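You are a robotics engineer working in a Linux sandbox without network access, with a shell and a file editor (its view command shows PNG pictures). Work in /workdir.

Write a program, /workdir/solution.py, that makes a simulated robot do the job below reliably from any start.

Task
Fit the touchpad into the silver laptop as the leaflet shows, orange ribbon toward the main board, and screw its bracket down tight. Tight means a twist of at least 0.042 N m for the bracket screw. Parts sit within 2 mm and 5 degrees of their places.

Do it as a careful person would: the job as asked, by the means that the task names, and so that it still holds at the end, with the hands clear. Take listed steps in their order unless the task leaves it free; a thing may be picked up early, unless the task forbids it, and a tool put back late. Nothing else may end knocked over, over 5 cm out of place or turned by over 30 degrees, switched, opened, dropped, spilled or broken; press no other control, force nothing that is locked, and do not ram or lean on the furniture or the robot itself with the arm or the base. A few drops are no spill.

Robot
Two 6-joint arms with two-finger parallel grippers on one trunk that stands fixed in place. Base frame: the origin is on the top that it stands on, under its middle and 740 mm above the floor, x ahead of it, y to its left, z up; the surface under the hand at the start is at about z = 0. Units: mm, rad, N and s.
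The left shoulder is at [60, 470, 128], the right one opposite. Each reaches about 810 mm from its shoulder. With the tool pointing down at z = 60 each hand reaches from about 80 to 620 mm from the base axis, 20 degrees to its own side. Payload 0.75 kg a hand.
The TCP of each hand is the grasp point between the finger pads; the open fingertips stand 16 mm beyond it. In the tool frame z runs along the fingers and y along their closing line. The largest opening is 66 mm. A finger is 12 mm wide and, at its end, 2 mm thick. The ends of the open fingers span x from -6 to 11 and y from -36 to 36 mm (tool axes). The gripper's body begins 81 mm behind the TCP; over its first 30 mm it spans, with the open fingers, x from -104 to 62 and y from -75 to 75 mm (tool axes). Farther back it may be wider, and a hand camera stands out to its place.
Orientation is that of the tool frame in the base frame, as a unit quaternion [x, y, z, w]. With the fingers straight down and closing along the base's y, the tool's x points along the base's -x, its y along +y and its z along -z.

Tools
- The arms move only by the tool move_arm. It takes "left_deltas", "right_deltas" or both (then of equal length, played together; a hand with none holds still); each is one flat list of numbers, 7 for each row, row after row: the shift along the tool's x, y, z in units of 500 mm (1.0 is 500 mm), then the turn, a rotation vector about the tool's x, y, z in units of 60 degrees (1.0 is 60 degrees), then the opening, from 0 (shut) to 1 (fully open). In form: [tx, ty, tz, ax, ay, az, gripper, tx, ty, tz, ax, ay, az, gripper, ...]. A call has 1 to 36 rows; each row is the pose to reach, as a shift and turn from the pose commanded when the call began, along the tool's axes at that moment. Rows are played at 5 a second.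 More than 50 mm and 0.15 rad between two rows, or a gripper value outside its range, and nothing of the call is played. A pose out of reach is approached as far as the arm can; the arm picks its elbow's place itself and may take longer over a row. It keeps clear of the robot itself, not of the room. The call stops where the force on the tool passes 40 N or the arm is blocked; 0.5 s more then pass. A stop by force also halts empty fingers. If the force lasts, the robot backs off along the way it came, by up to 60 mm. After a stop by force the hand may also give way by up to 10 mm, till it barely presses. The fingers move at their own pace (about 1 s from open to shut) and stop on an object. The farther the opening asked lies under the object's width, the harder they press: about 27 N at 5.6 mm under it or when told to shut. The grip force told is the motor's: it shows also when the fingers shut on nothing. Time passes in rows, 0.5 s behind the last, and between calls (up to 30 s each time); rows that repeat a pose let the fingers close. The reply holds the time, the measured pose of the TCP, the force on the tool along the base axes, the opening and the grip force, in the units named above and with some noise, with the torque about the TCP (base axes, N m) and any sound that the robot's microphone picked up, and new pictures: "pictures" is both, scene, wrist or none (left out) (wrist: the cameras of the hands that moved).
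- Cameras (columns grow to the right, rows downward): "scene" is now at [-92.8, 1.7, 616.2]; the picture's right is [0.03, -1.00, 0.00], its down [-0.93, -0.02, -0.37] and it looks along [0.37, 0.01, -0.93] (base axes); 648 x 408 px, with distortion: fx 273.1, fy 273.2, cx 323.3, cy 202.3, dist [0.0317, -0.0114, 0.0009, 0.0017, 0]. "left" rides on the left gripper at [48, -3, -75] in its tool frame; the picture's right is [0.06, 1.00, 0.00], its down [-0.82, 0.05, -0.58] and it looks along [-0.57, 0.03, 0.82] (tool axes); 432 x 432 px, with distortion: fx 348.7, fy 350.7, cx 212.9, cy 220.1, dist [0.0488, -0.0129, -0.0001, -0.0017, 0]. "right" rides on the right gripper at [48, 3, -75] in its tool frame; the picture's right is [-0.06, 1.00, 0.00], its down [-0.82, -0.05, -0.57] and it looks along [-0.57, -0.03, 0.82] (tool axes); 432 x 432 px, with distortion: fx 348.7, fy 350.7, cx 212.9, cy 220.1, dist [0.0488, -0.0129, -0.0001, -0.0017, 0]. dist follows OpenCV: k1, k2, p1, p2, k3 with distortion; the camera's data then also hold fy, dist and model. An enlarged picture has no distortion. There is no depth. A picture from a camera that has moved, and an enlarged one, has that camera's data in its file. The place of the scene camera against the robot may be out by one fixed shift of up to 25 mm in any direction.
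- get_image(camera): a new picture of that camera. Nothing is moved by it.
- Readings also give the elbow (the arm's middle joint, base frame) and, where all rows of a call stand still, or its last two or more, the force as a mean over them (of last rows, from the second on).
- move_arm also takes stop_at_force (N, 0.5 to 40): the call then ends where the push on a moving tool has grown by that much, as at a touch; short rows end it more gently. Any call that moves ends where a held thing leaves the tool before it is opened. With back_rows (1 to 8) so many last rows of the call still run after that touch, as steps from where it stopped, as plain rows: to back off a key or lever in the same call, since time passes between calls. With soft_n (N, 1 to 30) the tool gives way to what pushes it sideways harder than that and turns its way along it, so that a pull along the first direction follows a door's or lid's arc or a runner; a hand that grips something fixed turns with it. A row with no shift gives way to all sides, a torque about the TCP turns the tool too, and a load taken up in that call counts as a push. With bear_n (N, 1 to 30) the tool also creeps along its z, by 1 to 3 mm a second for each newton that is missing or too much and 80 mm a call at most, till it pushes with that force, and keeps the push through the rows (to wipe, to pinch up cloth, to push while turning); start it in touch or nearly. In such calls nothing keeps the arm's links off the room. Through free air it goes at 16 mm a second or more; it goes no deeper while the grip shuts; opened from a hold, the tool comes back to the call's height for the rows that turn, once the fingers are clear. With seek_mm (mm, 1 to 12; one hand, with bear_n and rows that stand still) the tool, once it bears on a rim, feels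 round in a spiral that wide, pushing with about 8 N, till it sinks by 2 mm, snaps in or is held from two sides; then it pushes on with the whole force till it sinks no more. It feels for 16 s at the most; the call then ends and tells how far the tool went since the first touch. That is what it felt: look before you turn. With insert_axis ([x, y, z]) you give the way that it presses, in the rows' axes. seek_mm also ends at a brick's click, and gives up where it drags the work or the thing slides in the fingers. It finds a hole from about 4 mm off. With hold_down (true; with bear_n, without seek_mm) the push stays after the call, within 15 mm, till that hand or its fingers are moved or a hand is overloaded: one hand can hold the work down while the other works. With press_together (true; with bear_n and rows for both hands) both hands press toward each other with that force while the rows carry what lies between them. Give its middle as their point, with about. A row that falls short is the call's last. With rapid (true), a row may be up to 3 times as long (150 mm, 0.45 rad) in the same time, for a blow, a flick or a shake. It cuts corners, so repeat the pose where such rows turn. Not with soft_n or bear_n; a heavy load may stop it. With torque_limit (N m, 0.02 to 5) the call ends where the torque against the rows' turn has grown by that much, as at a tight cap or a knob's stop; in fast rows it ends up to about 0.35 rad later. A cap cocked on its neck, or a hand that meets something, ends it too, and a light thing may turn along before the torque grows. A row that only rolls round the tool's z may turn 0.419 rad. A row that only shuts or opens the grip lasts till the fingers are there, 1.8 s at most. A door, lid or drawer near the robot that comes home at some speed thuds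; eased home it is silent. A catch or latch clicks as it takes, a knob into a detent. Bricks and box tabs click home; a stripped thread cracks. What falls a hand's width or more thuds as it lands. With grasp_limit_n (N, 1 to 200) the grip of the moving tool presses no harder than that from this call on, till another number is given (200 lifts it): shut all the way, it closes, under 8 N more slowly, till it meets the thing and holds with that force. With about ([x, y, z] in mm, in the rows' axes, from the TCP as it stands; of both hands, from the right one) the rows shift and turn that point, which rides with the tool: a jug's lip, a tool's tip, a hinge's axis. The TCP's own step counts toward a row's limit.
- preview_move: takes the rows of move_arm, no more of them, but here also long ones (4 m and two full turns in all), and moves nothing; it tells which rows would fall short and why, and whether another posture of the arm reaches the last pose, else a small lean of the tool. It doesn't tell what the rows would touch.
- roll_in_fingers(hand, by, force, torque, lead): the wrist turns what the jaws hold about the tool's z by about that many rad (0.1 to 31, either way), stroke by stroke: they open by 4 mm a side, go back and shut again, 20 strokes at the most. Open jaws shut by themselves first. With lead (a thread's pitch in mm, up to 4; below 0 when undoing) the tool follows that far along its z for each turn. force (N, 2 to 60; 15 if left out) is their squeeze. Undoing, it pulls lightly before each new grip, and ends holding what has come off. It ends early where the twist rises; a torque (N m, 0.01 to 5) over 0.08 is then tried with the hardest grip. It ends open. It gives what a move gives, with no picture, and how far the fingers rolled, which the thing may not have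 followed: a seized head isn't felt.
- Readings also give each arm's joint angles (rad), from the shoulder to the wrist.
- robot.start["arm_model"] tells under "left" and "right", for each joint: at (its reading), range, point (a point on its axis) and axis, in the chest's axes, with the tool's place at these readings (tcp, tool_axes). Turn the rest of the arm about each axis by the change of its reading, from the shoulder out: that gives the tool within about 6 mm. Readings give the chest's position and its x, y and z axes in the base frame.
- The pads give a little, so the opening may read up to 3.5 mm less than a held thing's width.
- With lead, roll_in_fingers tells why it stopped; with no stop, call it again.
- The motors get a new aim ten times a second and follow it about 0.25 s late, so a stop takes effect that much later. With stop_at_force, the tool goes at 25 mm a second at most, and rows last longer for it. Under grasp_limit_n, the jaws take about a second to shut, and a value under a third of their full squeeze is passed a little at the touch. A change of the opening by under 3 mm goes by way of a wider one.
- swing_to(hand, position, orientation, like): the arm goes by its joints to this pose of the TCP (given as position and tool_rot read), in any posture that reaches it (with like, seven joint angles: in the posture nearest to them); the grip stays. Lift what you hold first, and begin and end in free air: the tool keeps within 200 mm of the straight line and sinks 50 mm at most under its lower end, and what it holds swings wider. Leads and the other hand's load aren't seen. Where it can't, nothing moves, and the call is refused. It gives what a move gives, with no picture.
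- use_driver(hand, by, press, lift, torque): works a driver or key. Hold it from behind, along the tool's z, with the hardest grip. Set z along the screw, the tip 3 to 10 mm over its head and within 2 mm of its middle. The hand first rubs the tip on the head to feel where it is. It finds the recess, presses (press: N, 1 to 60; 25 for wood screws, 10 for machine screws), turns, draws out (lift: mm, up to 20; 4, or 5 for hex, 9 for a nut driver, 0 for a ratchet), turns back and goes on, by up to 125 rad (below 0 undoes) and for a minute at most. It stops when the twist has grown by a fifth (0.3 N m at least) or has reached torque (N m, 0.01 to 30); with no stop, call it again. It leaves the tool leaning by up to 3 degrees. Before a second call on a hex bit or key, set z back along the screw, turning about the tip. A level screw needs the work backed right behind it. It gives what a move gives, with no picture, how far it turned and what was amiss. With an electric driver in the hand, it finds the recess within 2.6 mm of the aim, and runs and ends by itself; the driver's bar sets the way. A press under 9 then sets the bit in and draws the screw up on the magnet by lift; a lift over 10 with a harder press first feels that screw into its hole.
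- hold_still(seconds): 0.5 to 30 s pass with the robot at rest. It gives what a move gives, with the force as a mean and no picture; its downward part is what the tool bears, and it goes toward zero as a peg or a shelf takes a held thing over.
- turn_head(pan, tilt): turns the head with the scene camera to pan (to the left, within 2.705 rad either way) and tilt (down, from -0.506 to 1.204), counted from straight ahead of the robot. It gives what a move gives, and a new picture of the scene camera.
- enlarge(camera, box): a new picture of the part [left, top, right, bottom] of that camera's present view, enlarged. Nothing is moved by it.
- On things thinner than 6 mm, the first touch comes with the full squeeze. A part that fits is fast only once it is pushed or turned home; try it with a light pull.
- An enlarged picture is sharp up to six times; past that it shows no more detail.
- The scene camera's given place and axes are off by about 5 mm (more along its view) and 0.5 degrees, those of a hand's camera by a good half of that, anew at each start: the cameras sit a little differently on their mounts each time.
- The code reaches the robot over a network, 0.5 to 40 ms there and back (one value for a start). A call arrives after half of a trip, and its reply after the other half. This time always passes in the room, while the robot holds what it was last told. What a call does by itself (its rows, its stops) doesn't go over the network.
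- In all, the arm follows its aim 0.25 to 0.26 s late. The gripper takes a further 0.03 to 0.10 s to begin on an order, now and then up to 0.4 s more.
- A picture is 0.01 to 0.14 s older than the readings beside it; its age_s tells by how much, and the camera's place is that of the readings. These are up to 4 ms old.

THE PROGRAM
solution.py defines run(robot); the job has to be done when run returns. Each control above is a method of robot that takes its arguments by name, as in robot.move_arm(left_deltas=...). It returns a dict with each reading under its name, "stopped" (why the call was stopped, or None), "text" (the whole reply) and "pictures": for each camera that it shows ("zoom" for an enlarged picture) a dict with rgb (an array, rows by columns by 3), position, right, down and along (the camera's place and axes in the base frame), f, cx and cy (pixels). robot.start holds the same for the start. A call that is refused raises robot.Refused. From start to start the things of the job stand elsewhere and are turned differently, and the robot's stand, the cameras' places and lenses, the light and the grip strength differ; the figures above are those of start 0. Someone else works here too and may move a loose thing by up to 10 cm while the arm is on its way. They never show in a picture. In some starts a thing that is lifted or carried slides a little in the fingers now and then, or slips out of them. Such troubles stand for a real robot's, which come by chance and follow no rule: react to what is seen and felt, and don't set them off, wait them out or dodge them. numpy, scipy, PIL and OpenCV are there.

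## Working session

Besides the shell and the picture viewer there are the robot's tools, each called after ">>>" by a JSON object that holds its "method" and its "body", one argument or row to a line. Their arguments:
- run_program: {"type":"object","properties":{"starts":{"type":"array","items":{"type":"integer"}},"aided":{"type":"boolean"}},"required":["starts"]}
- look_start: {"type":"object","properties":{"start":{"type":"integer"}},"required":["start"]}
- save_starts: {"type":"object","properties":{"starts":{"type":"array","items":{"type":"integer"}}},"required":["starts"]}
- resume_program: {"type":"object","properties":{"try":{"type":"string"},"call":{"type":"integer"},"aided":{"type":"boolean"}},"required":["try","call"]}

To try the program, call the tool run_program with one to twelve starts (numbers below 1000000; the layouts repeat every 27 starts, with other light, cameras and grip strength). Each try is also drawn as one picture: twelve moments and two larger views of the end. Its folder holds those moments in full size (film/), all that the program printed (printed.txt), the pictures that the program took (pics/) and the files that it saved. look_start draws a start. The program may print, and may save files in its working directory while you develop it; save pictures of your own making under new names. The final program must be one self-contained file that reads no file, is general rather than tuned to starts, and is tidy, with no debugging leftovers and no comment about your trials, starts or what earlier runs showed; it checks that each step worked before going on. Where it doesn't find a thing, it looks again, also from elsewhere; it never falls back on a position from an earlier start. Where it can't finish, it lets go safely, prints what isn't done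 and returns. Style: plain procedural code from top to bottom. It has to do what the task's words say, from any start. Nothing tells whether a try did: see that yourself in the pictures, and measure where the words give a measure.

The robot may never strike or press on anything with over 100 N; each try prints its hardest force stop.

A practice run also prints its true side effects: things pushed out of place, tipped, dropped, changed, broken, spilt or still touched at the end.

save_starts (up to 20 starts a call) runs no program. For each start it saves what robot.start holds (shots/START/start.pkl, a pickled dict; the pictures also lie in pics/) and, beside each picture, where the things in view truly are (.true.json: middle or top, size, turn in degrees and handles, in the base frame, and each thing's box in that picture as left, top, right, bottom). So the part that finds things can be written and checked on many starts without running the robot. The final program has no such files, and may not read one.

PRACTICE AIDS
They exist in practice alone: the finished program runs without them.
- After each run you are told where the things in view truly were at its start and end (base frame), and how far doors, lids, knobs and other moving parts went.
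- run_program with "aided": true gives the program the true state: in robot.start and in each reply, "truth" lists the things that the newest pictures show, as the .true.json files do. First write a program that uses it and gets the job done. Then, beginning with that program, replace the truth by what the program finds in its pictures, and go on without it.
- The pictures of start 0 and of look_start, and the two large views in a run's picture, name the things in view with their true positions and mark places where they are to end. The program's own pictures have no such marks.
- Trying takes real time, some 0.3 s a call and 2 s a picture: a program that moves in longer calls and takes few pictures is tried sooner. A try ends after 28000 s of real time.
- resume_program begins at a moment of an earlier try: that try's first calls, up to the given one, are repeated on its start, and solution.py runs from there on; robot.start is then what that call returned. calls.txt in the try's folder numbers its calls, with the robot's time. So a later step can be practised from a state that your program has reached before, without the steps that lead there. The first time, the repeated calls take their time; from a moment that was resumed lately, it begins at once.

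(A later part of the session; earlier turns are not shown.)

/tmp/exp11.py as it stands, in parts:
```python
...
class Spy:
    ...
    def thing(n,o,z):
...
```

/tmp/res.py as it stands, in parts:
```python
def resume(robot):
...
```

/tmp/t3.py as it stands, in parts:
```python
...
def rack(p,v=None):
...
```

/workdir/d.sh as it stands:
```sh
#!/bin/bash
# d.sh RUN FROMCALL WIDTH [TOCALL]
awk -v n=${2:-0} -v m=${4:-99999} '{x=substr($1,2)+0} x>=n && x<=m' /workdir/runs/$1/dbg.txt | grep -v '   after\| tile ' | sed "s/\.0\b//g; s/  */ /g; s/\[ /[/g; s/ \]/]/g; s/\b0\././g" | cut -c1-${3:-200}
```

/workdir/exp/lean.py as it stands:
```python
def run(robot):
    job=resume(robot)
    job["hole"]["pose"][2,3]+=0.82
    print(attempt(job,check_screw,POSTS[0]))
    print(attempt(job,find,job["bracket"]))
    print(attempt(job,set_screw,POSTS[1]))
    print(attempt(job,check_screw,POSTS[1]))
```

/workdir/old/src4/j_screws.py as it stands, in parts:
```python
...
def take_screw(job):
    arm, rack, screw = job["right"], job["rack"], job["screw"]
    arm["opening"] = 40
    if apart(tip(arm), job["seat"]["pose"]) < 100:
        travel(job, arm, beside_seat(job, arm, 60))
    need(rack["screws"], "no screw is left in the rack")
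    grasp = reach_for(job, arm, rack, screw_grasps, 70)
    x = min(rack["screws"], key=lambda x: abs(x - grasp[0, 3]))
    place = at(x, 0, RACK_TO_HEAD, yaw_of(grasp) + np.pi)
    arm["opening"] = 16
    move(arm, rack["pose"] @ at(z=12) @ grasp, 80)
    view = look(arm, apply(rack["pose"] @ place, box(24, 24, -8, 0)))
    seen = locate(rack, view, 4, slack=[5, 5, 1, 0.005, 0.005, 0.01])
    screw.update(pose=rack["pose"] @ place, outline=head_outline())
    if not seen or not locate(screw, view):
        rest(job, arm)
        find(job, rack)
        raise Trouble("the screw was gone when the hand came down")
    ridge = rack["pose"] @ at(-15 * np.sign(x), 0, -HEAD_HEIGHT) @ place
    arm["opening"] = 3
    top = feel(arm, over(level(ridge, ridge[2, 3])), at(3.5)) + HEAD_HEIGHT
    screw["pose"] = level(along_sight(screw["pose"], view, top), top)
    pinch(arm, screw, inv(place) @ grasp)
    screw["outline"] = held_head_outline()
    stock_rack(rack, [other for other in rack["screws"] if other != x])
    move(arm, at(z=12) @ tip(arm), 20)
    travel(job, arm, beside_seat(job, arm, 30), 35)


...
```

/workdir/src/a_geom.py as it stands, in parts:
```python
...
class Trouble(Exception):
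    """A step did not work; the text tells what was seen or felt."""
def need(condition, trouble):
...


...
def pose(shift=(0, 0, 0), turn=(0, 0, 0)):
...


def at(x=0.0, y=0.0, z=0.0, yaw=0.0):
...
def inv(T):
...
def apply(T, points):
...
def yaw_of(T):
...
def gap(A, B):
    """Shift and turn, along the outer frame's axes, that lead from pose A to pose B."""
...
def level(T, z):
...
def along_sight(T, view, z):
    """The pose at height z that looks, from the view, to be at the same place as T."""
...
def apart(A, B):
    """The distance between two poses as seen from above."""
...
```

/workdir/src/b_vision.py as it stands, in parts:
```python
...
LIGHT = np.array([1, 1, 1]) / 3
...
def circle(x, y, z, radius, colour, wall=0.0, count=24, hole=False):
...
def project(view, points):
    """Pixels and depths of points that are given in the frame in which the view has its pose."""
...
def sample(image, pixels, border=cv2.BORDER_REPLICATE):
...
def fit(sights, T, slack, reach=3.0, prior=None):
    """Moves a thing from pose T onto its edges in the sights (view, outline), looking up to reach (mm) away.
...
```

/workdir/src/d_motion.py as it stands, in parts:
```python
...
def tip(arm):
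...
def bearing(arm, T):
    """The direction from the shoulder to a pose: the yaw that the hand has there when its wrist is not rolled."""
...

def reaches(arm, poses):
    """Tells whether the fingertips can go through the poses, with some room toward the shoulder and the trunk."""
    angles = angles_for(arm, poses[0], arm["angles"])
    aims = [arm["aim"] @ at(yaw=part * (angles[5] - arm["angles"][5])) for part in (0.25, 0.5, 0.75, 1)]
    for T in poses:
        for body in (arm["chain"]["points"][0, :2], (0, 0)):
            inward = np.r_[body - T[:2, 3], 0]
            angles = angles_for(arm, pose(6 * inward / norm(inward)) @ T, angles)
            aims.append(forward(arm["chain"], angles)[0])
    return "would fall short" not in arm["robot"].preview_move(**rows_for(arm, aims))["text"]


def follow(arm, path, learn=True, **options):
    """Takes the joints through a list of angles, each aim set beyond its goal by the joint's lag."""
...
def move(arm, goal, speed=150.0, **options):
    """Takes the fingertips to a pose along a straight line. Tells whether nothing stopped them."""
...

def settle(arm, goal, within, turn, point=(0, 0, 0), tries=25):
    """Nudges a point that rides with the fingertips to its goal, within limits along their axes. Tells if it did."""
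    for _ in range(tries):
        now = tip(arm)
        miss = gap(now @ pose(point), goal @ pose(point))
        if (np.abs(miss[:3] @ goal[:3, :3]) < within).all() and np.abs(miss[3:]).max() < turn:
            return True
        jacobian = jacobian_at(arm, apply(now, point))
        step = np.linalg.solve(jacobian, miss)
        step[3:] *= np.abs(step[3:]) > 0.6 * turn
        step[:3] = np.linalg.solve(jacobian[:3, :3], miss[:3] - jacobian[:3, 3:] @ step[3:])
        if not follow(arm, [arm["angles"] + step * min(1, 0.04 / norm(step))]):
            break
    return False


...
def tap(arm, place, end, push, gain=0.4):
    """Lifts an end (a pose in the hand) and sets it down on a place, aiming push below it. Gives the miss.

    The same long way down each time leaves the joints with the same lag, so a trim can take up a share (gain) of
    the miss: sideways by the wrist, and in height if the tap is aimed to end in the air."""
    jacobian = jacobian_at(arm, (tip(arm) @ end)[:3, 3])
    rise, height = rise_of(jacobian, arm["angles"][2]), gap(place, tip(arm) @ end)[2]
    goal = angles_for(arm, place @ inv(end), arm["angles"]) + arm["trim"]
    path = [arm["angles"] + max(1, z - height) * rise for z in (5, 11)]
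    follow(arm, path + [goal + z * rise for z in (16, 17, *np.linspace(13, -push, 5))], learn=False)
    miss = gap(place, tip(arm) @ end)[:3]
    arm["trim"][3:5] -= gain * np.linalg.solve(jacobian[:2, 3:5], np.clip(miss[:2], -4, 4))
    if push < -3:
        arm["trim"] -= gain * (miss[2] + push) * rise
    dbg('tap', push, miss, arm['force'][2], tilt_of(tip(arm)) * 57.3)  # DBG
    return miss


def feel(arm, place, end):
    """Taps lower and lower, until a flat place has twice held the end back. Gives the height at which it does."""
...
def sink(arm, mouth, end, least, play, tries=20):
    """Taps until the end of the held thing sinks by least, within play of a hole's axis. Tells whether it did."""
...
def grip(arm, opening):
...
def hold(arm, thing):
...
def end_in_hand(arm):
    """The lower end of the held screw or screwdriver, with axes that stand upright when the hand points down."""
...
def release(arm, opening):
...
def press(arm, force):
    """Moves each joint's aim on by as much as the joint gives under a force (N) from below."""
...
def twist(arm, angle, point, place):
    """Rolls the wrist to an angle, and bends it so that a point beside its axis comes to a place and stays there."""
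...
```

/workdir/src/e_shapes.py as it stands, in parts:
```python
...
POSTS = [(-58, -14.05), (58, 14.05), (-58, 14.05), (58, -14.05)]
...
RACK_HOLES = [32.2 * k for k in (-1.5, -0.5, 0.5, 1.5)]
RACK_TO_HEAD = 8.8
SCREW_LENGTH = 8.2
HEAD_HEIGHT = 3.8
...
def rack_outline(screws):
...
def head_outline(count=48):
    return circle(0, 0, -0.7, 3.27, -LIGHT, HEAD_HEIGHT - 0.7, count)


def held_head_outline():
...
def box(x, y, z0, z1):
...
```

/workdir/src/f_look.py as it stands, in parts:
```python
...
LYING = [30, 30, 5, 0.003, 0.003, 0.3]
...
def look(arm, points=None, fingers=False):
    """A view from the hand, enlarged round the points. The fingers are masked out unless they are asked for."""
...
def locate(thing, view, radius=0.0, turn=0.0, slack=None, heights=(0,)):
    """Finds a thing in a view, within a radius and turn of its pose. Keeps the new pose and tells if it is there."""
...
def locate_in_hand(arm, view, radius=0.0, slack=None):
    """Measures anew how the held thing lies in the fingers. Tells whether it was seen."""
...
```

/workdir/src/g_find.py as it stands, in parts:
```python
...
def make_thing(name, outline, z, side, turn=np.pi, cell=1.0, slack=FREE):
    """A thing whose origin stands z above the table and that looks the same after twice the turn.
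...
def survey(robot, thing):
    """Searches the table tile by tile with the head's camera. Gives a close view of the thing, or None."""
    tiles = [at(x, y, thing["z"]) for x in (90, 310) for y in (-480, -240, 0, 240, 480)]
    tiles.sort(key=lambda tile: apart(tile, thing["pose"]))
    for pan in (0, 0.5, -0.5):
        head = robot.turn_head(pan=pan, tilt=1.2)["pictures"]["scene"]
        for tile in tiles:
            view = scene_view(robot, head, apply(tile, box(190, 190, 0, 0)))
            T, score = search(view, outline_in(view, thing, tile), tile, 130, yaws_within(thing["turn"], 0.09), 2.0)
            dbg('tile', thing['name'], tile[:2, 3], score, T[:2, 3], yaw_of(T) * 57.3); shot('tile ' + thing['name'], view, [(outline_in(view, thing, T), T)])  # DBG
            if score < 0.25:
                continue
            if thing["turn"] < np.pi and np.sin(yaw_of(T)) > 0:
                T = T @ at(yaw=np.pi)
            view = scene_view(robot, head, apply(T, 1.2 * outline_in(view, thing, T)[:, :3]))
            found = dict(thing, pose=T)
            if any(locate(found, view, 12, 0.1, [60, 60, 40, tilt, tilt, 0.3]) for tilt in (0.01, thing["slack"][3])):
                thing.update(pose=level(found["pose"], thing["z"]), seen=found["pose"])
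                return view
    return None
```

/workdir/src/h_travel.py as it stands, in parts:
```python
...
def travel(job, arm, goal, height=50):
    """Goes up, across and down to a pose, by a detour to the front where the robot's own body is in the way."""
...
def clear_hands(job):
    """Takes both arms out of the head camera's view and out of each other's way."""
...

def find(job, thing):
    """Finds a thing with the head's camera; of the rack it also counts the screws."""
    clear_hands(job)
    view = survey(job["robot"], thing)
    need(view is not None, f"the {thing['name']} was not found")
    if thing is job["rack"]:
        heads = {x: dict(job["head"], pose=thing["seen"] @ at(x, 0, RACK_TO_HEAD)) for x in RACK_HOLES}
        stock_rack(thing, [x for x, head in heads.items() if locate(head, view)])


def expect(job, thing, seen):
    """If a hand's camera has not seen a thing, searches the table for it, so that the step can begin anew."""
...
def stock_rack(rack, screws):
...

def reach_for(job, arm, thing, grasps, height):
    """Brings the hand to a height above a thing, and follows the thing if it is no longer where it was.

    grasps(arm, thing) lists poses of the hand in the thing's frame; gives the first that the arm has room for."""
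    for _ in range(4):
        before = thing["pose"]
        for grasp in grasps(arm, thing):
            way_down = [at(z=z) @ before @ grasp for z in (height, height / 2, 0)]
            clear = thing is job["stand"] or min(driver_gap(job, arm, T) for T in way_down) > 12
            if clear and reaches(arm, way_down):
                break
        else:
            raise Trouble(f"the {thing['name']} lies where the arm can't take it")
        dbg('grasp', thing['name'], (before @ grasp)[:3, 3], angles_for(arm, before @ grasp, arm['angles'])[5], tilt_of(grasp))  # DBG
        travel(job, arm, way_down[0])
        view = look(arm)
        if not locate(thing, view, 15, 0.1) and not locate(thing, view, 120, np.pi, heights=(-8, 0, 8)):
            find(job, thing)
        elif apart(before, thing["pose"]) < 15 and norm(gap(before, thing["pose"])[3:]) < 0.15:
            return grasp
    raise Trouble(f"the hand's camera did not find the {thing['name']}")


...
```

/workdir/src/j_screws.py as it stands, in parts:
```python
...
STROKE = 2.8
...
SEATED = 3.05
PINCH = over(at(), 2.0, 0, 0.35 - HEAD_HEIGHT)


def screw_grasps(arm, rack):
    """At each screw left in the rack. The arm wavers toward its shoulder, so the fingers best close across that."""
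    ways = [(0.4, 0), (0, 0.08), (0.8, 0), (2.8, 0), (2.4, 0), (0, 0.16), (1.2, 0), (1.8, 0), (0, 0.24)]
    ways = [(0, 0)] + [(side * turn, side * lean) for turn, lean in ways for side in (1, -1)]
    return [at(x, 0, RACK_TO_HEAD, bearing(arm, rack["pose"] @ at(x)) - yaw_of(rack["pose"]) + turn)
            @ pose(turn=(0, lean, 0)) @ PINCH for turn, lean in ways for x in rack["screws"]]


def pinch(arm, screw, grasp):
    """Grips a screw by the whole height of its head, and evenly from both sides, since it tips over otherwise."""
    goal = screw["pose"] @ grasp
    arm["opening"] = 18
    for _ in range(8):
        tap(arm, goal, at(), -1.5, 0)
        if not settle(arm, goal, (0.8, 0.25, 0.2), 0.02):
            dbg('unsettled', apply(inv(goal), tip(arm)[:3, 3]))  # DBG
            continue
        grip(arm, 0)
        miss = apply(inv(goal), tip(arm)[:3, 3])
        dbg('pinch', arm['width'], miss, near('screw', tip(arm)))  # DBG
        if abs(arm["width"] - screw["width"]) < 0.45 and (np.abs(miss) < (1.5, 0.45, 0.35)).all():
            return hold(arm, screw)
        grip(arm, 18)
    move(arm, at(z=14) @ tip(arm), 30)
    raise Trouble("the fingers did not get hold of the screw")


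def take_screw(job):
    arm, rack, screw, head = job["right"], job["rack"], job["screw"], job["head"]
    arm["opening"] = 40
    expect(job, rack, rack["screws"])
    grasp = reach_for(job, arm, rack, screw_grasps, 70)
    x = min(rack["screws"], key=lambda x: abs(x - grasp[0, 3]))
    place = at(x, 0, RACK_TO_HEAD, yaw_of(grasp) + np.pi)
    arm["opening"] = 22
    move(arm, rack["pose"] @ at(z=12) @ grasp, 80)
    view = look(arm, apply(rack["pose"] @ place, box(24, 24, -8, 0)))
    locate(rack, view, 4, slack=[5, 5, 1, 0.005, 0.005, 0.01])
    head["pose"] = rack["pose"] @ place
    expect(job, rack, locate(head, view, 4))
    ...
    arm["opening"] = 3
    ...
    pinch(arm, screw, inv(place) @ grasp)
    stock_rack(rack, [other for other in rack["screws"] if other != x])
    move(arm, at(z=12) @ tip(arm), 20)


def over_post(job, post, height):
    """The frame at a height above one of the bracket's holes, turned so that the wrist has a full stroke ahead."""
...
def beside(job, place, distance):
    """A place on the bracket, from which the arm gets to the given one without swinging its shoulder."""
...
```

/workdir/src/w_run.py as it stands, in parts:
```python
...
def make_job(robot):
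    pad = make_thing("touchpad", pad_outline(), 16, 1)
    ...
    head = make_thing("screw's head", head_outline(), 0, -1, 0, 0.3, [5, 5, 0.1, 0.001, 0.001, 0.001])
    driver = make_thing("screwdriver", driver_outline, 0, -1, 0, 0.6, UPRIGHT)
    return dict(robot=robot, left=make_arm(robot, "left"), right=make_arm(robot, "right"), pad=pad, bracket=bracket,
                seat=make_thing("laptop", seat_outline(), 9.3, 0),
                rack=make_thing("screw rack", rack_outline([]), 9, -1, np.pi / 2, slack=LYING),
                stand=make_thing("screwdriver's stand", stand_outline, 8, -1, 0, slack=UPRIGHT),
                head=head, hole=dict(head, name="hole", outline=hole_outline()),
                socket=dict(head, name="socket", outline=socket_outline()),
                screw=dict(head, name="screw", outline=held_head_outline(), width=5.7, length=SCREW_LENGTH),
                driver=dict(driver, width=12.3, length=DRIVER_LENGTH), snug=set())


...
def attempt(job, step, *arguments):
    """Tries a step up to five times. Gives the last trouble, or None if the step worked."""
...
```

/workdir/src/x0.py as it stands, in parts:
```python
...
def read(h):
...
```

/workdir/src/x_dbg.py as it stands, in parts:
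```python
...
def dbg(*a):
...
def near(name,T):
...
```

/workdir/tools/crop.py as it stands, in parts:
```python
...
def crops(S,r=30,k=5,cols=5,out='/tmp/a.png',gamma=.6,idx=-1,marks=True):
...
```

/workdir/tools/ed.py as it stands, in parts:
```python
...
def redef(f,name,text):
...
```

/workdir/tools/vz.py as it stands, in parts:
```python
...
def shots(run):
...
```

```bash
cd /workdir; cat > tools/px.py <<'E'
import sys,glob,numpy as np
np.set_printoptions(suppress=True,linewidth=200)
R=[]
for r in sys.argv[1:]:
  for f in glob.glob(f'runs/{r}_*/dbg.txt'):
    for l in open(f):
        if '] X ' in l and 'lost' not in l: R.append([float(x) for x in l.split()[3:]])
R=np.array(R); op,cen,lim=R[:,:3].T; m0=R[:,3:6]; m1=R[:,6:9]; wa,w,t0,ta,t1,t2=R[:,9:15].T
print(len(R),'head shift between looks',np.std(R[:,15:17],0).round(2))
for c in (0,1): print('cen',c,(cen==c).sum(),'move',np.percentile(abs(m1-m0)[cen==c],[50,90],axis=0).round(2).ravel())
for name,v in (('op',op),('cen',cen),('lim',lim),('y',np.round(abs(m0[:,1])/.3)*.3),('z',np.round(m1[:,2]/.3)*.3)):
    print(name,' | '.join('%.1f: n%d med%d >12:%d'%(u,(v==u).sum(),np.median(t1[v==u]),(t1[v==u]>12).sum()) for u in np.unique(v)))
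print(R[(t1>12)|(t0>3)|(w>6.5)][:14,:15].round(1))
E
python3 tools/px.py 058
```

```text
35 head shift between looks [0.3  0.35]
cen 0 13 move [0.49 0.16 0.23 0.85 0.64 0.37]
cen 1 22 move [0.12 0.11 0.08 0.45 0.26 0.21]
op 11.0: n17 med2 >12:2 | 18.0: n18 med2 >12:1
cen 0.0: n13 med2 >12:1 | 1.0: n22 med2 >12:2
lim 5.0: n14 med2 >12:2 | 200.0: n21 med2 >12:1
y 0.0: n3 med1 >12:0 | 0.3: n15 med1 >12:1 | 0.6: n9 med2 >12:0 | 0.9: n6 med4 >12:1 | 1.2: n1 med4 >12:0 | 1.8: n1 med16 >12:1
z -1.5: n2 med0 >12:0 | -1.2: n1 med1 >12:0 | -0.9: n7 med4 >12:1 | -0.6: n8 med2 >12:0 | -0.3: n11 med4 >12:1 | -0.0: n6 med1 >12:1
[[ 11.    1.    5.   -0.4   0.8  -0.2  -0.3   0.9   0.1   5.9   5.7   0.   14.   14.   12. ]
 [ 11.    1.  200.   -0.1   0.4  -0.3   0.2   0.6  -0.3   5.7   5.7   0.   15.   15.   17. ]
 [ 18.    0.    5.    0.6   1.7  -0.5  -0.8   1.8  -0.8   6.5   6.5   0.   16.   16.   17. ]]
```

```bash
cd /workdir; cat >> tools/px.py <<'E'
o=np.argsort(m0[:,1]); print(' '.join('%.1f/%.1f:%d'%(m0[i,1],m1[i,2],t1[i]) for i in o))
E
python3 tools/px.py 058 | tail -1; grep "fingers" runs/057_start*/dbg.txt | grep -v TROUBLE | awk 'NR%2==0' | sed 's/runs.057_start//; s/.dbg.txt.*fingers//; s/  */ /g'; cat > /tmp/c.py <<'E'
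from tools.crop import *
S=[s for s in shots('058_start25') if s['name']=="screw's head"]
crops(S[1:3]+S[-4:-2],110,2,4)
E
python3 -c "exec(open('/tmp/c.py').read())"
```

```text
-1.3/-0.9:4 -0.9/-1.0:4 -0.8/-0.4:5 -0.8/-0.7:5 -0.6/-0.7:2 -0.6/-0.4:4 -0.6/0.0:2 -0.5/-0.0:0 -0.5/-0.8:2 -0.4/-1.0:2 -0.4/-1.0:1 -0.3/-0.3:0 -0.3/-0.0:1 -0.2/-0.4:1 -0.2/-0.4:1 -0.2/-0.4:5 -0.2/-0.7:2 -0.1/-0.6:1 -0.0/-0.0:1 -0.0/-1.4:0 0.2/-0.3:0 0.3/-1.2:1 0.3/-0.2:6 0.3/-0.5:2 0.3/-1.4:1 0.4/-0.7:1 0.4/-0.3:15 0.5/-0.5:4 0.5/-0.1:2 0.6/-1.0:4 0.6/-0.3:5 0.8/-0.4:3 0.8/0.1:14 0.9/-0.6:4 1.7/-0.8:16
10 0.75 0.92 [-1.92 -0.44 3.27 -0.23 0. -0.1 ]
11 0.71 0.91 [-2.99 -0.69 4.46 0.14 -0.02 -0.16]
16 0.72 0.92 [-0.72 2.37 -2.36 -0.09 0.22 -0.06]
17 0.71 0.88 [-2.24 -1.27 -0.42 -0.07 -0.11 -0.08]
18 0.69 0.9 [-5.62 0.11 1.61 -0.26 0.1 0.03]
19 0.68 0.94 [-2.29 5.63 -1.53 -0.45 0.31 -0.02]
20 0.71 0.89 [-0.15 -1.23 4.19 -0.05 0.16 -0.18]
22 0.71 0.9 [ 1.67 -0.73 -1.66 -0.04 0.24 -0.16]
23 0.75 0.94 [-1.84 0.08 6.8 -0.11 0.09 -0.04]
24 0.69 0.92 [-0.48 0.99 -0.9 0.05 -0.09 -0.39]
25 0.76 0.94 [ 1.17 1.81 2.64 -0.27 0.11 0.11]
4 0.65 0.84 [ 2.81 -1.41 -2.53 0.26 0.28 -0.12]
```

View /tmp/a.png

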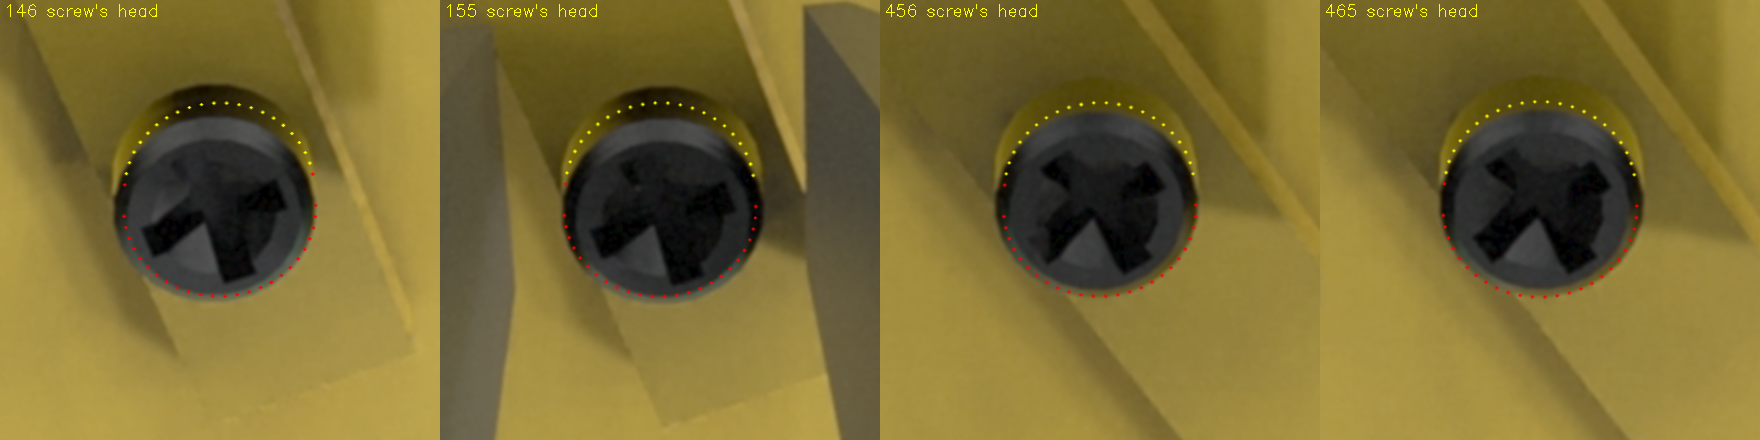

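```bash
cd /workdir; cat > /tmp/c.py <<'E'
from tools.crop import *
S=[s for s in shots('057_start25') if s['name']=="hole"][2:6]+[s for s in shots('057_start4') if s['name']=="hole"]+[s for s in shots('057_start23') if s['name']=="hole" and 355<s['n']<374]
crops(S,36,5,4,marks=False,gamma=.8)
E
python3 -c "exec(open('/tmp/c.py').read())"; ./d.sh 057_start4 180 100 223 | sed 's/ [0-9]*s\]//' | awk '{if($2=="tap") printf "%s %s %s %s; ",$3,$4,$5,$6; else print}'; ./d.sh 057_start25 341 100 400 | sed 's/ [0-9]*s\]//' | awk '{if($2=="tap") printf "%s %s %s; ",$4,$5,$6; else print}' | grep -v locate
```

```text
[180 DETOUR 0 [94.41 -191.58 27.71] [133.5 84.37 33.3]
[188 locate screw 1 .7 [-.39 -.75 . -. -. .] @ [135.73 85.07 36.6]
[188 held [1.31 -. -3.48] [125, 82, 35] y83 t2
[188 locate hole .79 .9 [-1.49 -1.11 .01 -. . .] @ [136.68 92.24 14.61]
-4 [.44 -.68 5.66]; -4 [.31 -.98 4.45]; 1 [.37 1.04 -.34]; 1.94 [.45 .77 -1.31]; 2.91 [-.23 .24 -2.14]; 3.74 [.21 .27 -2.17]; 1.9 [-1.01 -1. -1.07]; [195 sunk [-1.01 -1. -1.07] [125, 88, 18] y83 t1
[196 rolled [3.52 2.6 -1.03] 5.7 [126, 91, 18] y177 t2
[197 TROUBLE set_screw the screw's thread did not catch
[200 locate screw 1 .59 [-.66 -1.25 .01 . . -.] @ [133.15 82.74 34.52]
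[200 held [1.31 -. -3.48] [123, 80, 34] y82 t1
[200 locate hole .78 .92 [-2.02 -1.02 . . -. -.] @ [136.14 92.33 14.6]
-4 [-.81 .74 7.33]; -4 [1.48 .17 5.24]; -4 [1.03 -.67 3.62]; 1 [.25 -1.01 -.47]; 2.07 [.36 -.24 -1.93]; 3.53 [.34 .24 -2.39]; 3.99 [-.22 .81 -2.75]; 4.35 [.08 -.16 -2.66]; 1.9 [.43 .44 -.7]; [209 sunk [.43 .44 -.7] [125, 88, 18] y82 t1
[210 rolled [1.62 .96 -.8] 5.7 [125, 88, 18] y176 t1
[211 TROUBLE set_screw the screw's thread did not catch
[215 locate screw 1 .78 [-.7 -1.36 -. -. -. -.] @ [134.94 84.16 36.12]
[215 held [-.22 -. -3.49] [125, 82, 35] y83 t1
[215 locate hole .8 .98 [-2.86 -2.46 .01 -. . .] @ [135.31 90.89 14.61]
-4 [.86 .72 9.]; -4 [.38 .96 3.62]; 1 [.16 -.35 .74]; .86 [.14 -.23 1.04]; .56 [-.05 -.19 1.15]; 1.9 [-.6 .63 -1.19]; [221 sunk [-.6 .63 -1.19] [125, 90, 22] y83 t1
[222 rolled [.17 .67 -2.43] 5.7 [122, 88, 20] y176 t1
[341 TROUBLE set_screw the screw's thread did not catch
[345 held [.79 .02 -3.46] [119, -35, 33] y61 t1
[-1.35 .64 4.85]; [.29 -.1 4.15]; [.17 -.03 -.44]; [.03 .5 -.64]; [.03 .32 -.65]; [1.26 -.16 -.35]; [.54 -.98 -.3]; [.44 -. -.22]; [.25 -.08 -.19]; [.57 .06 -.31]; [-.39 .23 -.34]; [.19 -.18 -.3]; [-. .11 -.32]; [-.91 -.03 -.19]; [.28 -.12 -.21]; [-.5 .33 -.22]; [-.2 -.24 -.5]; [.37 .08 -.42]; [-1.29 -.08 -.38]; [.44 -.44 -.61]; [.07 .57 -.42]; [-.92 -.48 -.9]; [367 sunk [-.07 .24 -.9] [123, -28, 19] y62 t1
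[368 rolled [2.09 .33 -.6] 5.7 [122, -28, 19] y153 t2
[369 TROUBLE set_screw the screw's thread did not catch
[372 held [.8 .02 -3.47] [118, -35, 34] y50 t1
[-.83 1.22 4.63]; [.39 -.06 -.41]; [.4 -.94 -1.45]; [.27 -.35 -1.57]; [.16 -. -1.42]; [1.27 .17 -.22]; [.95 .21 -.24]; [.5 -.3 -.34]; [.17 -.49 -.33]; [-.04 -.01 -.25]; [-1.08 .23 -.25]; [-.37 -.29 -.34]; [-.54 .67 -.26]; [-.79 -.06 -.46]; [.48 -.21 -.43]; [-.45 .31 -.57]; [-.17 -.4 -.46]; [1.02 .18 -.71]; [390 sunk [.2 -.29 -.71] [121, -28, 19] y47 t0
[391 rolled [2.11 .48 -.91] 5.9 [121, -28, 19] y139 t2
[392 TROUBLE set_screw the screw's thread did not catch
[395 held [.58 .02 -3.48] [120, -35, 35] y46 t2
[-.98 .81 4.65]; [.08 .27 -.23]; [1.06 -.38 -.72]; [-.35 .13 -1.32]; [.21 -.48 -2.04]; 
```

View /tmp/a.png

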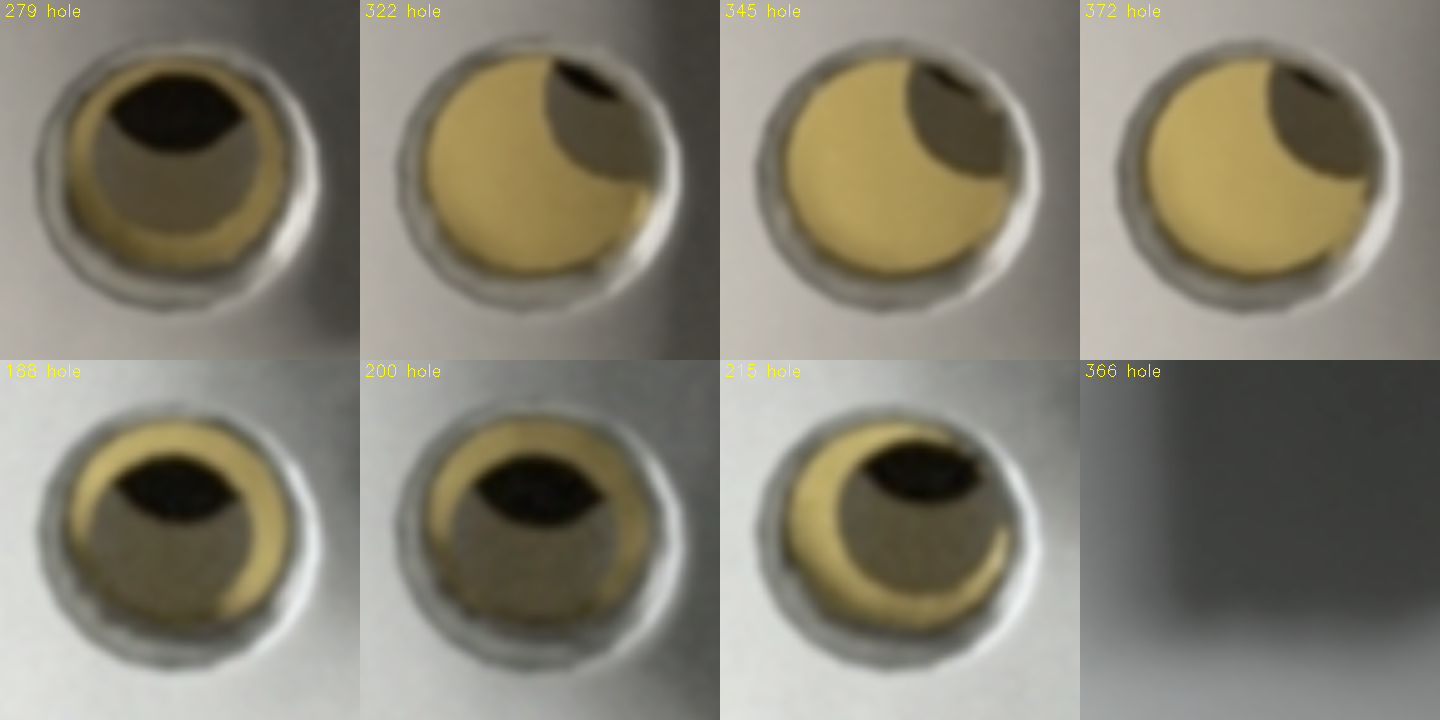

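```bash
cd /workdir; for d in $(ls -d runs/05[357]_start* | sort -V); do echo -n "${d#*start}:"; grep " held " $d/dbg.txt | grep -v STOP | sed 's/.*held \[ *//' | awk '{printf " %.1f",$1}'; echo -n "; "; done; cat > /tmp/c.py <<'E'
from tools.crop import *
S=[]
for r in (4,10,16,18,19,20,22,23):
    s=[s for s in shots(f'057_start{r}') if s['name']=="screw"]; S+=s[:3] if r==4 else s[:2] if r<20 else s[2:4] if r<23 else s[4:5]
crops(S,100,1,8,marks=True,gamma=.6)
E
python3 -c "exec(open('/tmp/c.py').read())"
```

```text
0: 2.0; 1: 1.5 1.4 1.1 1.1 1.1 1.1; 2: 1.7 1.5 1.3 1.3 1.3 1.3; 3: 1.3 0.8 2.0 1.5 1.5 1.5 1.5; 4: 1.4; 5: 1.0 2.5 1.2 1.2 1.2 1.2; 6: 1.6 1.7 1.6 0.9; 7: 1.5 1.4 1.7 1.6; 8: 1.6 1.6 2.2 1.4 1.4 1.4 1.4; 9:; 1: 1.8 1.9 2.5 1.9; 4:; 10:; 11: 1.9 1.7 1.6; 12: 2.3 2.0 1.6 2.0 1.8; 13: 1.6 2.3 2.0 2.0; 14: 2.4 1.9 1.4 1.1; 15: 2.3 1.1 1.5 2.1; 16:; 17: 1.8 1.8; 21: 0.9 1.1 1.3 1.9; 26: 1.5 1.5 1.0 2.0 1.0; 4: 1.3 1.3 -0.2; 10: 3.1 1.8 1.3 1.5; 11: 2.5 2.3 2.1 2.0 1.9 1.8; 16: 2.0 1.2 1.3 1.9; 17:; 18: 1.1 1.3 1.2 1.7; 19: 2.4 0.9 1.5 2.0; 20: 1.4 1.3 2.0 1.4; 22: 1.8 2.0 1.4 2.1; 23: 1.4 1.4 1.3 2.4 0.7 0.5 0.5; 24: 2.0 2.2 1.9 1.7; 25: 2.0 3.7 1.8 0.9 0.8 0.8 0.6 -0.3; 
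```

View /tmp/a.png

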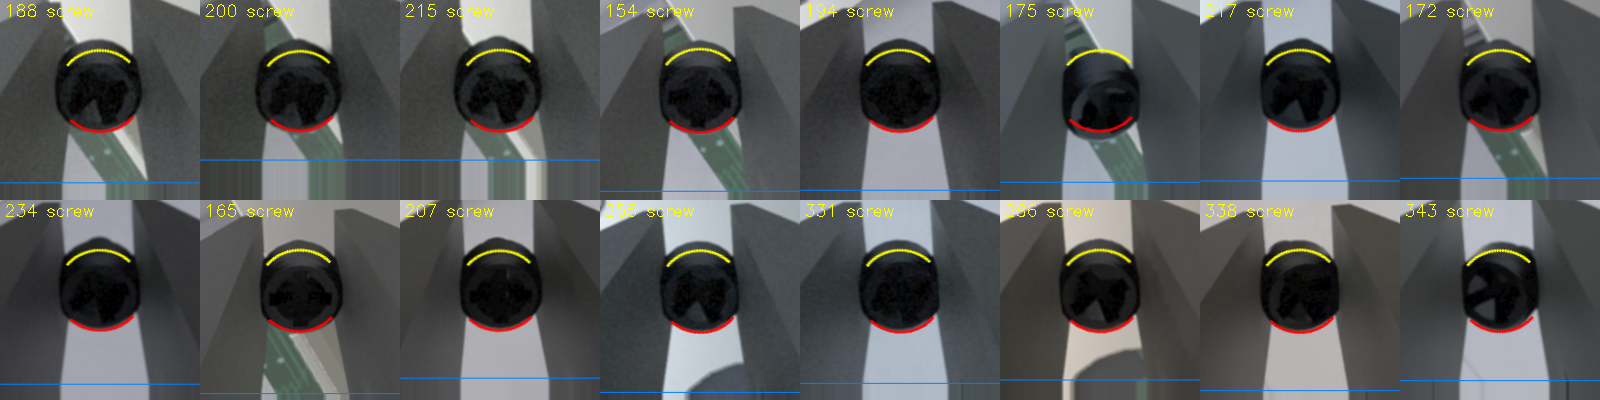

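```bash
cd /workdir; python3 - <<'E'
from tools.vz import *
def stats(S,name):
    out=[]
    for r in (3.27,3.4,3.5,3.6):
        sh=[];
        for s in S:
            o=circle(0,0,-0.7,r,-LIGHT,3.1,48); T=s['items'][0][1]
            for reach in (1.5,.6): T,share,_=fit([(s['view'],o)],T,[5,5,.1,.001,.001,.001],reach)
            sh.append(share)
        out.append('r%.2f: %.2f/%.2f'%(r,np.median(sh),np.percentile(sh,5)))
    print(name,len(S),'px/mm %.1f'%np.median([s['view']['f']/project(s['view'],s['items'][0][1][:3,3])[1] for s in S]),*out)
stats([s for s in shots('058_start25') if s['name']=="screw's head"],'close')
G={}
for r in (10,16,18,19,20,22,23,24):
    S=shots(f'057_start{r}')
    for a,s in zip(S,S[1:]):
        if s['name']=="screw's head": G.setdefault('scene' if s['view']['rgb'].shape[1]>500 else a['name'],[]).append(s)
for k,v in G.items(): stats(v[::max(1,len(v)//50)],k)
E
./d.sh 057_start20 255 120 315 | grep -v "tap " | head -24; ./d.sh 057_start23 364 120 367
```

```text
close 39 px/mm 14.8 r3.27: 0.76/0.68 r3.40: 0.69/0.62 r3.50: 0.69/0.62 r3.60: 0.59/0.55
scene 44 px/mm 3.1 r3.27: 0.98/0.16 r3.40: 1.00/0.17 r3.50: 0.98/0.17 r3.60: 0.94/0.17
screw rack 32 px/mm 7.4 r3.27: 0.94/0.88 r3.40: 1.00/0.96 r3.50: 0.85/0.74 r3.60: 0.64/0.57
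bracket 32 px/mm 4.8 r3.27: 1.00/0.95 r3.40: 0.98/0.95 r3.50: 0.85/0.73 r3.60: 0.67/0.60
screwdriver 55 px/mm 5.7 r3.27: 1.00/0.62 r3.40: 0.98/0.63 r3.50: 0.83/0.58 r3.60: 0.63/0.54
[255 304s] locate screw 1 1 [-.41 -.76 .02 . . .] @ [138.84 65.41 39.89]
[255 304s] held [2.01 . -3.42] [150, 81, 36] y89 t3
[255 304s] locate hole .79 .9 [-.83 -.85 -. . . .] @ [142.03 70.82 14.6]
[260 315s] sunk [-.68 -.23 -1.86] [153, 87, 17] y90 t0
[261 323s] rolled [.95 .01 -2.75] 5.5 [153, 87, 17] y-174 t0
[263 326s] STEP check screw 3 517
[267 333s] locate bracket .23 .76 [-.73 .04 -.13 -.01 -.09 -.7] @ [128.94 13.51 14.47]
[267 333s] locate screw's head .77 .95 [-.29 .86 . -. . -.] @ [142.54 72.41 20.3]
[267 333s] STARTED [-.29 .86] [153, 87, 17] y-174 t0
[267 333s] STEP set screw 4 525
[277 344s] locate screw rack .81 1 [.42 -2.77 .6 -.03 -.15 -1.05] @ [92.42 -308.77 9.6]
[277 344s] locate screw's head 1 .54 [.63 -.22 . . -. .] @ [85.03 -261.35 18.36]
[277 344s] locate screw's head 1 .31 [.61 .53 . -. -. -.] @ [90.34 -292.36 18.39]
[277 344s] locate screw's head 1 .17 [1.03 -1.84 . -. -. -.] @ [96.1 -326.49 18.42]
[277 344s] locate screw's head 1 .16 [1.01 -1.82 . -. -. -.] @ [101.41 -358.22 18.45]
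[277 344s] TROUBLE set_screw the hand's camera did not see what it expected at the screw rack
[280 345s] locate screw rack .81 1 [.42 -2.77 .61 -.03 -.14 -1.05] @ [92.42 -308.77 9.61]
[280 345s] locate screw's head 1 .54 [.62 -.21 . . -. .] @ [85.01 -261.34 18.37]
[280 345s] locate screw's head 1 .29 [.6 .64 . -. -. -.] @ [90.33 -292.25 18.4]
[280 345s] locate screw's head 1 .17 [.97 -1.53 . -. -. -.] @ [96.03 -326.17 18.43]
[280 345s] locate screw's head 1 .16 [1.01 -1.79 . -. -. -.] @ [101.41 -358.19 18.46]
[280 345s] TROUBLE set_screw the hand's camera did not see what it expected at the screw rack
[283 347s] locate screw rack .81 1 [.42 -2.77 .61 -.03 -.14 -1.05] @ [92.42 -308.77 9.61]
[283 347s] locate screw's head 1 .62 [.57 -.06 . . -. .] @ [84.97 -261.2 18.37]
[366 477s] locate screw 1 1 [-.11 -.2 .01 . . -.] @ [125.5 -43.69 36.31]
[366 477s] held [.5 . -3.38] [120, -36, 33] y85 t2
[366 477s] locate hole .28 0 [2.96 -3.34 . . . .] @ [133.28 -40.52 14.6]
```

```bash
cd /workdir; python3 - <<'E'
from tools.ed import *
sub('d_motion.py','''def reaches(arm, poses):
    """Tells whether the fingertips can go through the poses, with some room toward the shoulder and the trunk."""''','''def reaches(arm, poses, room=6):
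    """Tells whether the fingertips can go through the poses, with room toward the trunk and toward the shoulder."""''',
'''        for body in (arm["chain"]["points"][0, :2], (0, 0)):''','''        for body, margin in (((0, 0), room), (arm["chain"]["points"][0, :2], 6)):''','pose(6 * inward','pose(margin * inward',
'''np.abs(miss[3:]).max() < turn:
            return True''','''np.abs(miss[3:]).max() < turn:
            return relax(arm)''',
'''def settle(''','''def relax(arm):
    """Sets each joint's aim to the middle of its dead band, where the arm neither presses nor creeps."""
    return follow(arm, [arm["angles"]], learn=False)


def settle(''',
'''    follow(arm, path + [goal + z * rise for z in (16, 17, *np.linspace(13, -push, 5))], learn=False)
''','''    path += [goal + z * rise for z in (16, 17, *np.linspace(13, -push, 5))]
    need(follow(arm, path, learn=False), "the arm was stopped as it tapped")
''')
sub('h_travel.py','''def reach_for(job, arm, thing, grasps, height):''','''def reach_for(job, arm, thing, grasps, height, room=6):''','reaches(arm, way_down)','reaches(arm, way_down, room)')
redef('h_travel.py','find','''
def find(job, thing):
    clear_hands(job)
    need(survey(job["robot"], thing), f"the {thing['name']} was not found")
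''')
redef('h_travel.py','stock_rack','')
sub('g_find.py','Gives a close view of the thing, or None.','Tells whether the thing was found.','''                thing.update(pose=level(found["pose"], thing["z"]), seen=found["pose"])
                return view
    return None''','''                thing["pose"] = level(found["pose"], thing["z"])
                return True
    return False''')
sub('e_shapes.py','-0.7, 3.27, -LIGHT, HEAD_HEIGHT - 0.7','-0.7, 3.38, -LIGHT, HEAD_HEIGHT - 0.7')
redef('e_shapes.py','held_head_outline','''
def rim_outline(width):
    """The part of a head's rim that faces away from the hand's camera. The head's wall is a mirror, and shows badly."""
    outline = circle(0, 0, -0.8, 3.45, -LIGHT, count=192)
    return outline[(outline[:, 0] > -0.6) & (np.abs(outline[:, 1]) < width / 2)]
''')
sub('w_run.py','held_head_outline()','rim_outline(4)','''                rack=make_thing("screw rack", rack_outline([]), 9, -1, np.pi / 2, slack=LYING),
''','''                rack=dict(rack, screws=RACK_HOLES),
''','''    driver = make_thing(''','''    rack = make_thing("screw rack", rack_outline(RACK_HOLES), 9, -1, np.pi / 2, slack=LYING)
    driver = make_thing(''')
sub('j_screws.py','0.35 - HEAD_HEIGHT','0.75 - HEAD_HEIGHT')
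redef('j_screws.py','screw_grasps','''
def screw_grasps(arm, rack):
    """At the rack's next screw. The arm wavers toward its shoulder, so the fingers best close across that way."""
    ways = [(0.4, 0), (0, 0.08), (0.8, 0), (2.8, 0), (2.4, 0), (0, 0.16), (1.2, 0), (1.8, 0), (0, 0.24)]
    ways = [(0, 0)] + [(side * turn, side * lean) for turn, lean in ways for side in (1, -1)]
    place = at(rack["screws"][0], 0, RACK_TO_HEAD)
    yaw = bearing(arm, rack["pose"] @ place) - yaw_of(rack["pose"])
    return [place @ at(yaw=yaw + turn) @ pose(turn=(0, lean, 0)) @ PINCH for turn, lean in ways]
''')
redef('j_screws.py','pinch','''
def pinch(arm, screw, grasp):
    """Grips a screw by its head, and evenly from both sides, since it tips over otherwise."""
    rim = dict(screw, outline=rim_outline(8))
    arm["opening"] = 16
    for _ in range(12):
        goal = screw["pose"] @ grasp
        if apart(tip(arm), goal) > 3:
            tap(arm, goal, at(), -1.5, 0)
        if not settle(arm, goal, (0.8, 0.25, 0.3), 0.02):
            dbg('unsettled', apply(inv(goal), tip(arm)[:3, 3]))  # DBG
            continue
        if locate(rim, look(arm, apply(screw["pose"], box(16, 16, 0, 0))), 3):
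            screw["pose"] = rim["pose"]
        if (np.abs(apply(inv(screw["pose"] @ grasp), tip(arm)[:3, 3])) < (1.5, 0.35, 0.4)).all():
            t0 = near('screw', tip(arm))[-3:]  # DBG
            grip(arm, 0)
            dbg('pinch', arm['width'], apply(inv(screw["pose"] @ grasp), tip(arm)[:3, 3]), t0, near('screw', tip(arm)))  # DBG
            if abs(arm["width"] - screw["width"]) < 0.5:
                return hold(arm, screw)
            grip(arm, 16)
    move(arm, at(z=14) @ tip(arm), 30)
    raise Trouble("the fingers did not get hold of the screw")
''')
sub('j_screws.py','''    expect(job, rack, rack["screws"])
    grasp = reach_for(job, arm, rack, screw_grasps, 70)
    x = min(rack["screws"], key=lambda x: abs(x - grasp[0, 3]))
''','''    need(rack["screws"], "no screw is left in the rack")
    grasp = reach_for(job, arm, rack, screw_grasps, 70, 30)
    x, *others = rack["screws"]
    rack["screws"] = others + [x]
''','''    stock_rack(rack, [other for other in rack["screws"] if other != x])''','''    rack.update(screws=others, outline=rack_outline(others))''')
redef('j_screws.py','set_screw','''
def look_past_screw(arm):
    """Follows the held screw's slide along the fingertips. Gives a view of it and of what lies ahead of it."""
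    view = look(arm, apply(tip(arm) @ at(8), box(16, 14, 0, 0)), fingers=True)
    locate_in_hand(arm, view, 4, [4, 0.01, 0.01, 0.001, 0.001, 0.001])
    arm["holds"]["held"][1, 3] = 0
    dbg('held', arm["holds"]['held'][:3, 3], near('screw', tip(arm)))  # DBG
    return view


def ease(arm, mouth):
    """Loosens the fingers over a hole, so that a screw which sits askew or too deep in them settles into it."""
    relax(arm)
    grip(arm, arm["width"] + 1.3)
    dbg('eased', arm['width'], gap(mouth, tip(arm) @ end_in_hand(arm))[:3], near('screw', tip(arm)))  # DBG
    twist(arm, -STROKE, arm["holds"]["held"][:3, 3], mouth)
    dbg('eased', arm['width'], gap(mouth, tip(arm) @ end_in_hand(arm))[:3], near('screw', tip(arm)))  # DBG
    grip(arm, 0)
    dbg('eased', arm['width'], gap(mouth, tip(arm) @ end_in_hand(arm))[:3], near('screw', tip(arm)))  # DBG


def set_screw(job, post):
    """Sets a screw into a hole of the bracket and gives it its first turn."""
    arm, screw, hole = job["right"], job["screw"], job["hole"]
    if not arm["holds"]:
        take_screw(job)
    hole["pose"] = over_post(job, post, 0)
    goal = hole["pose"] @ at(8, 0, SCREW_LENGTH + 14) @ inv(screw["held"])
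    travel(job, arm, goal, 35 if apart(tip(arm), goal) > 20 else goal[2, 3])
    view = look_past_screw(arm)
    expect(job, job["bracket"], locate(hole, view, 7))
    end = end_in_hand(arm)
    mouth = along_sight(hole["pose"], view, feel(arm, beside(job, hole["pose"], 6), end))
    need(sink(arm, mouth, end, 0.7, 3.0), "the screw did not go into its hole")
    dbg('sunk', gap(mouth, tip(arm) @ end)[:3], near('screw', tip(arm)))  # DBG
    press(arm, 4)
    dbg('sunk', gap(mouth, tip(arm) @ end)[:3], near('screw', tip(arm)))  # DBG
    if apart(mouth, tip(arm) @ end) > 1.5 or gap(mouth, tip(arm) @ end)[2] > -1.6:
        ease(arm, mouth)
        raise Trouble("the screw does not go straight into its hole")
    twist(arm, 1.9, screw["held"][:3, 3], mouth)
    dbg('rolled', gap(mouth, tip(arm) @ end)[:3], arm['width'], near('screw', tip(arm)))  # DBG
    look_past_screw(arm)
    if gap(mouth, tip(arm) @ end)[2] > -1.95 or apart(end, end_in_hand(arm)) > 1.2:
        twist(arm, -STROKE, screw["held"][:3, 3], mouth)
        raise Trouble("the screw's thread did not catch")
    release(arm, 15)
    move(arm, at(z=14) @ tip(arm), 30)
''')
open('/workdir/exp/lean.py','w').write('''
def run(robot):
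    job=resume(robot)
    job["screw"]["outline"]=rim_outline(4)
    post=min(POSTS,key=lambda p:apart(over_post(job,p,0),tip(job["right"])))
    print(attempt(job,set_screw,post))
    if not job["right"]["holds"]: print(attempt(job,check_screw,post))
''')
E
python3 - <<'E'
from tools.vz import *
for nm,S,w in (('close',[s for s in shots('058_start25') if s['name']=="screw's head"],8),('held',[s for r in (4,10,16,18,19,20,22,23,25,11) for s in shots(f'057_start{r}') if s['name']=="screw"],4)):
    R=[]
    for s in S:
        th=make_thing('x',rim_outline(w),0,0,0,0.3,[5,5,.1,.001,.001,.001] if w==8 else [4,.01,.01,.001,.001,.001]); T=th['pose']=s['items'][0][1]
        ok=locate(th,s['view'],3 if w==8 else 0) or locate(th,s['view'],4); R.append([th.get('share',0),*apply(inv(T),th['pose'][:3,3])[:2]])
    print(nm,len(R),np.percentile(R,[0,10,50,90,100],axis=0).T.round(2))
E
grep -n " held " runs/057_start11/dbg.txt | head -3; grep -n " held " runs/057_start25/dbg.txt | head -4
```

```text
close 39 [[ 0.68  0.68  0.73  0.98  1.  ]
 [-0.44 -0.42 -0.2  -0.15 -0.11]
 [-0.2  -0.19 -0.05  0.18  0.2 ]]
held 48 [[ 0.    0.75  1.    1.    1.  ]
 [-0.2  -0.15 -0.14 -0.08  0.69]
 [-0.3  -0.   -0.    0.    0.  ]]
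89:[228 200s] held [ 2.48  0.   -3.41] [123, 82, 30] y62 t2
114:[269 261s] held [ 2.29  0.   -3.24] [150, -34, 35] y59 t23
142:[297 319s] held [ 2.11  0.01 -3.24] [149, -35, 33] y58 t26
81:[177 161s] held [ 1.98 -0.   -3.24] [122, 82, 30] y82 t16
107:[222 232s] held [ 3.69 -0.01 -3.22] [149, -34, 34] y58 t1
135:[279 311s] held [ 1.78  0.   -3.56] [149, 81, 33] y63 t26
160:[322 380s] held [ 0.91  0.02 -3.46] [117, -35, 33] y62 t18
```

```bash
cd /workdir; python3 - <<'E'
from tools.crop import *
S=[s for s in shots('058_start25') if s['name']=="screw's head" and s['view']['f']>1200]
a=np.radians(np.arange(-100,101,20))
for s in S[::6]:
    T=s['items'][0][1]; rr=np.arange(2.6,4.4,.02); out=[]
    for t in a:
        px=project(s['view'],apply(T,np.c_[rr*np.cos(t),rr*np.sin(t),-0.8+0*rr]))[0]; g=sample(s['view']['rgb'],px).mean(1)
        out.append(rr[np.argmax(np.convolve(np.gradient(g),np.ones(5),'same'))])
    out=np.array(out); c=np.linalg.lstsq(np.c_[np.ones(len(a)),np.cos(a),np.sin(a)],out,rcond=None)[0]; print(out.round(2),c.round(2))
E
```

```text
[3.64 3.64 2.88 3.64 3.32 3.26 3.42 3.34 3.3  3.26 3.22] [ 3.39 -0.07 -0.09]
[3.26 3.28 3.36 3.12 3.24 3.32 3.34 3.62 3.64 3.62 3.56] [ 3.45 -0.1   0.19]
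[3.6  3.64 3.66 3.34 3.3  3.26 3.46 3.36 3.32 3.26 3.2 ] [ 3.44 -0.08 -0.15]
[3.64 3.64 2.9  3.3  3.58 3.5  3.44 3.36 3.32 3.24 3.22] [ 3.37  0.02 -0.07]
[3.48 3.44 2.64 3.32 3.28 3.3  3.3  3.3  3.36 3.42 3.44] [ 3.38 -0.16  0.09]
[3.92 3.64 3.64 3.32 3.34 3.24 3.44 3.38 3.3  3.26 3.22] [ 3.52 -0.2  -0.2 ]
```

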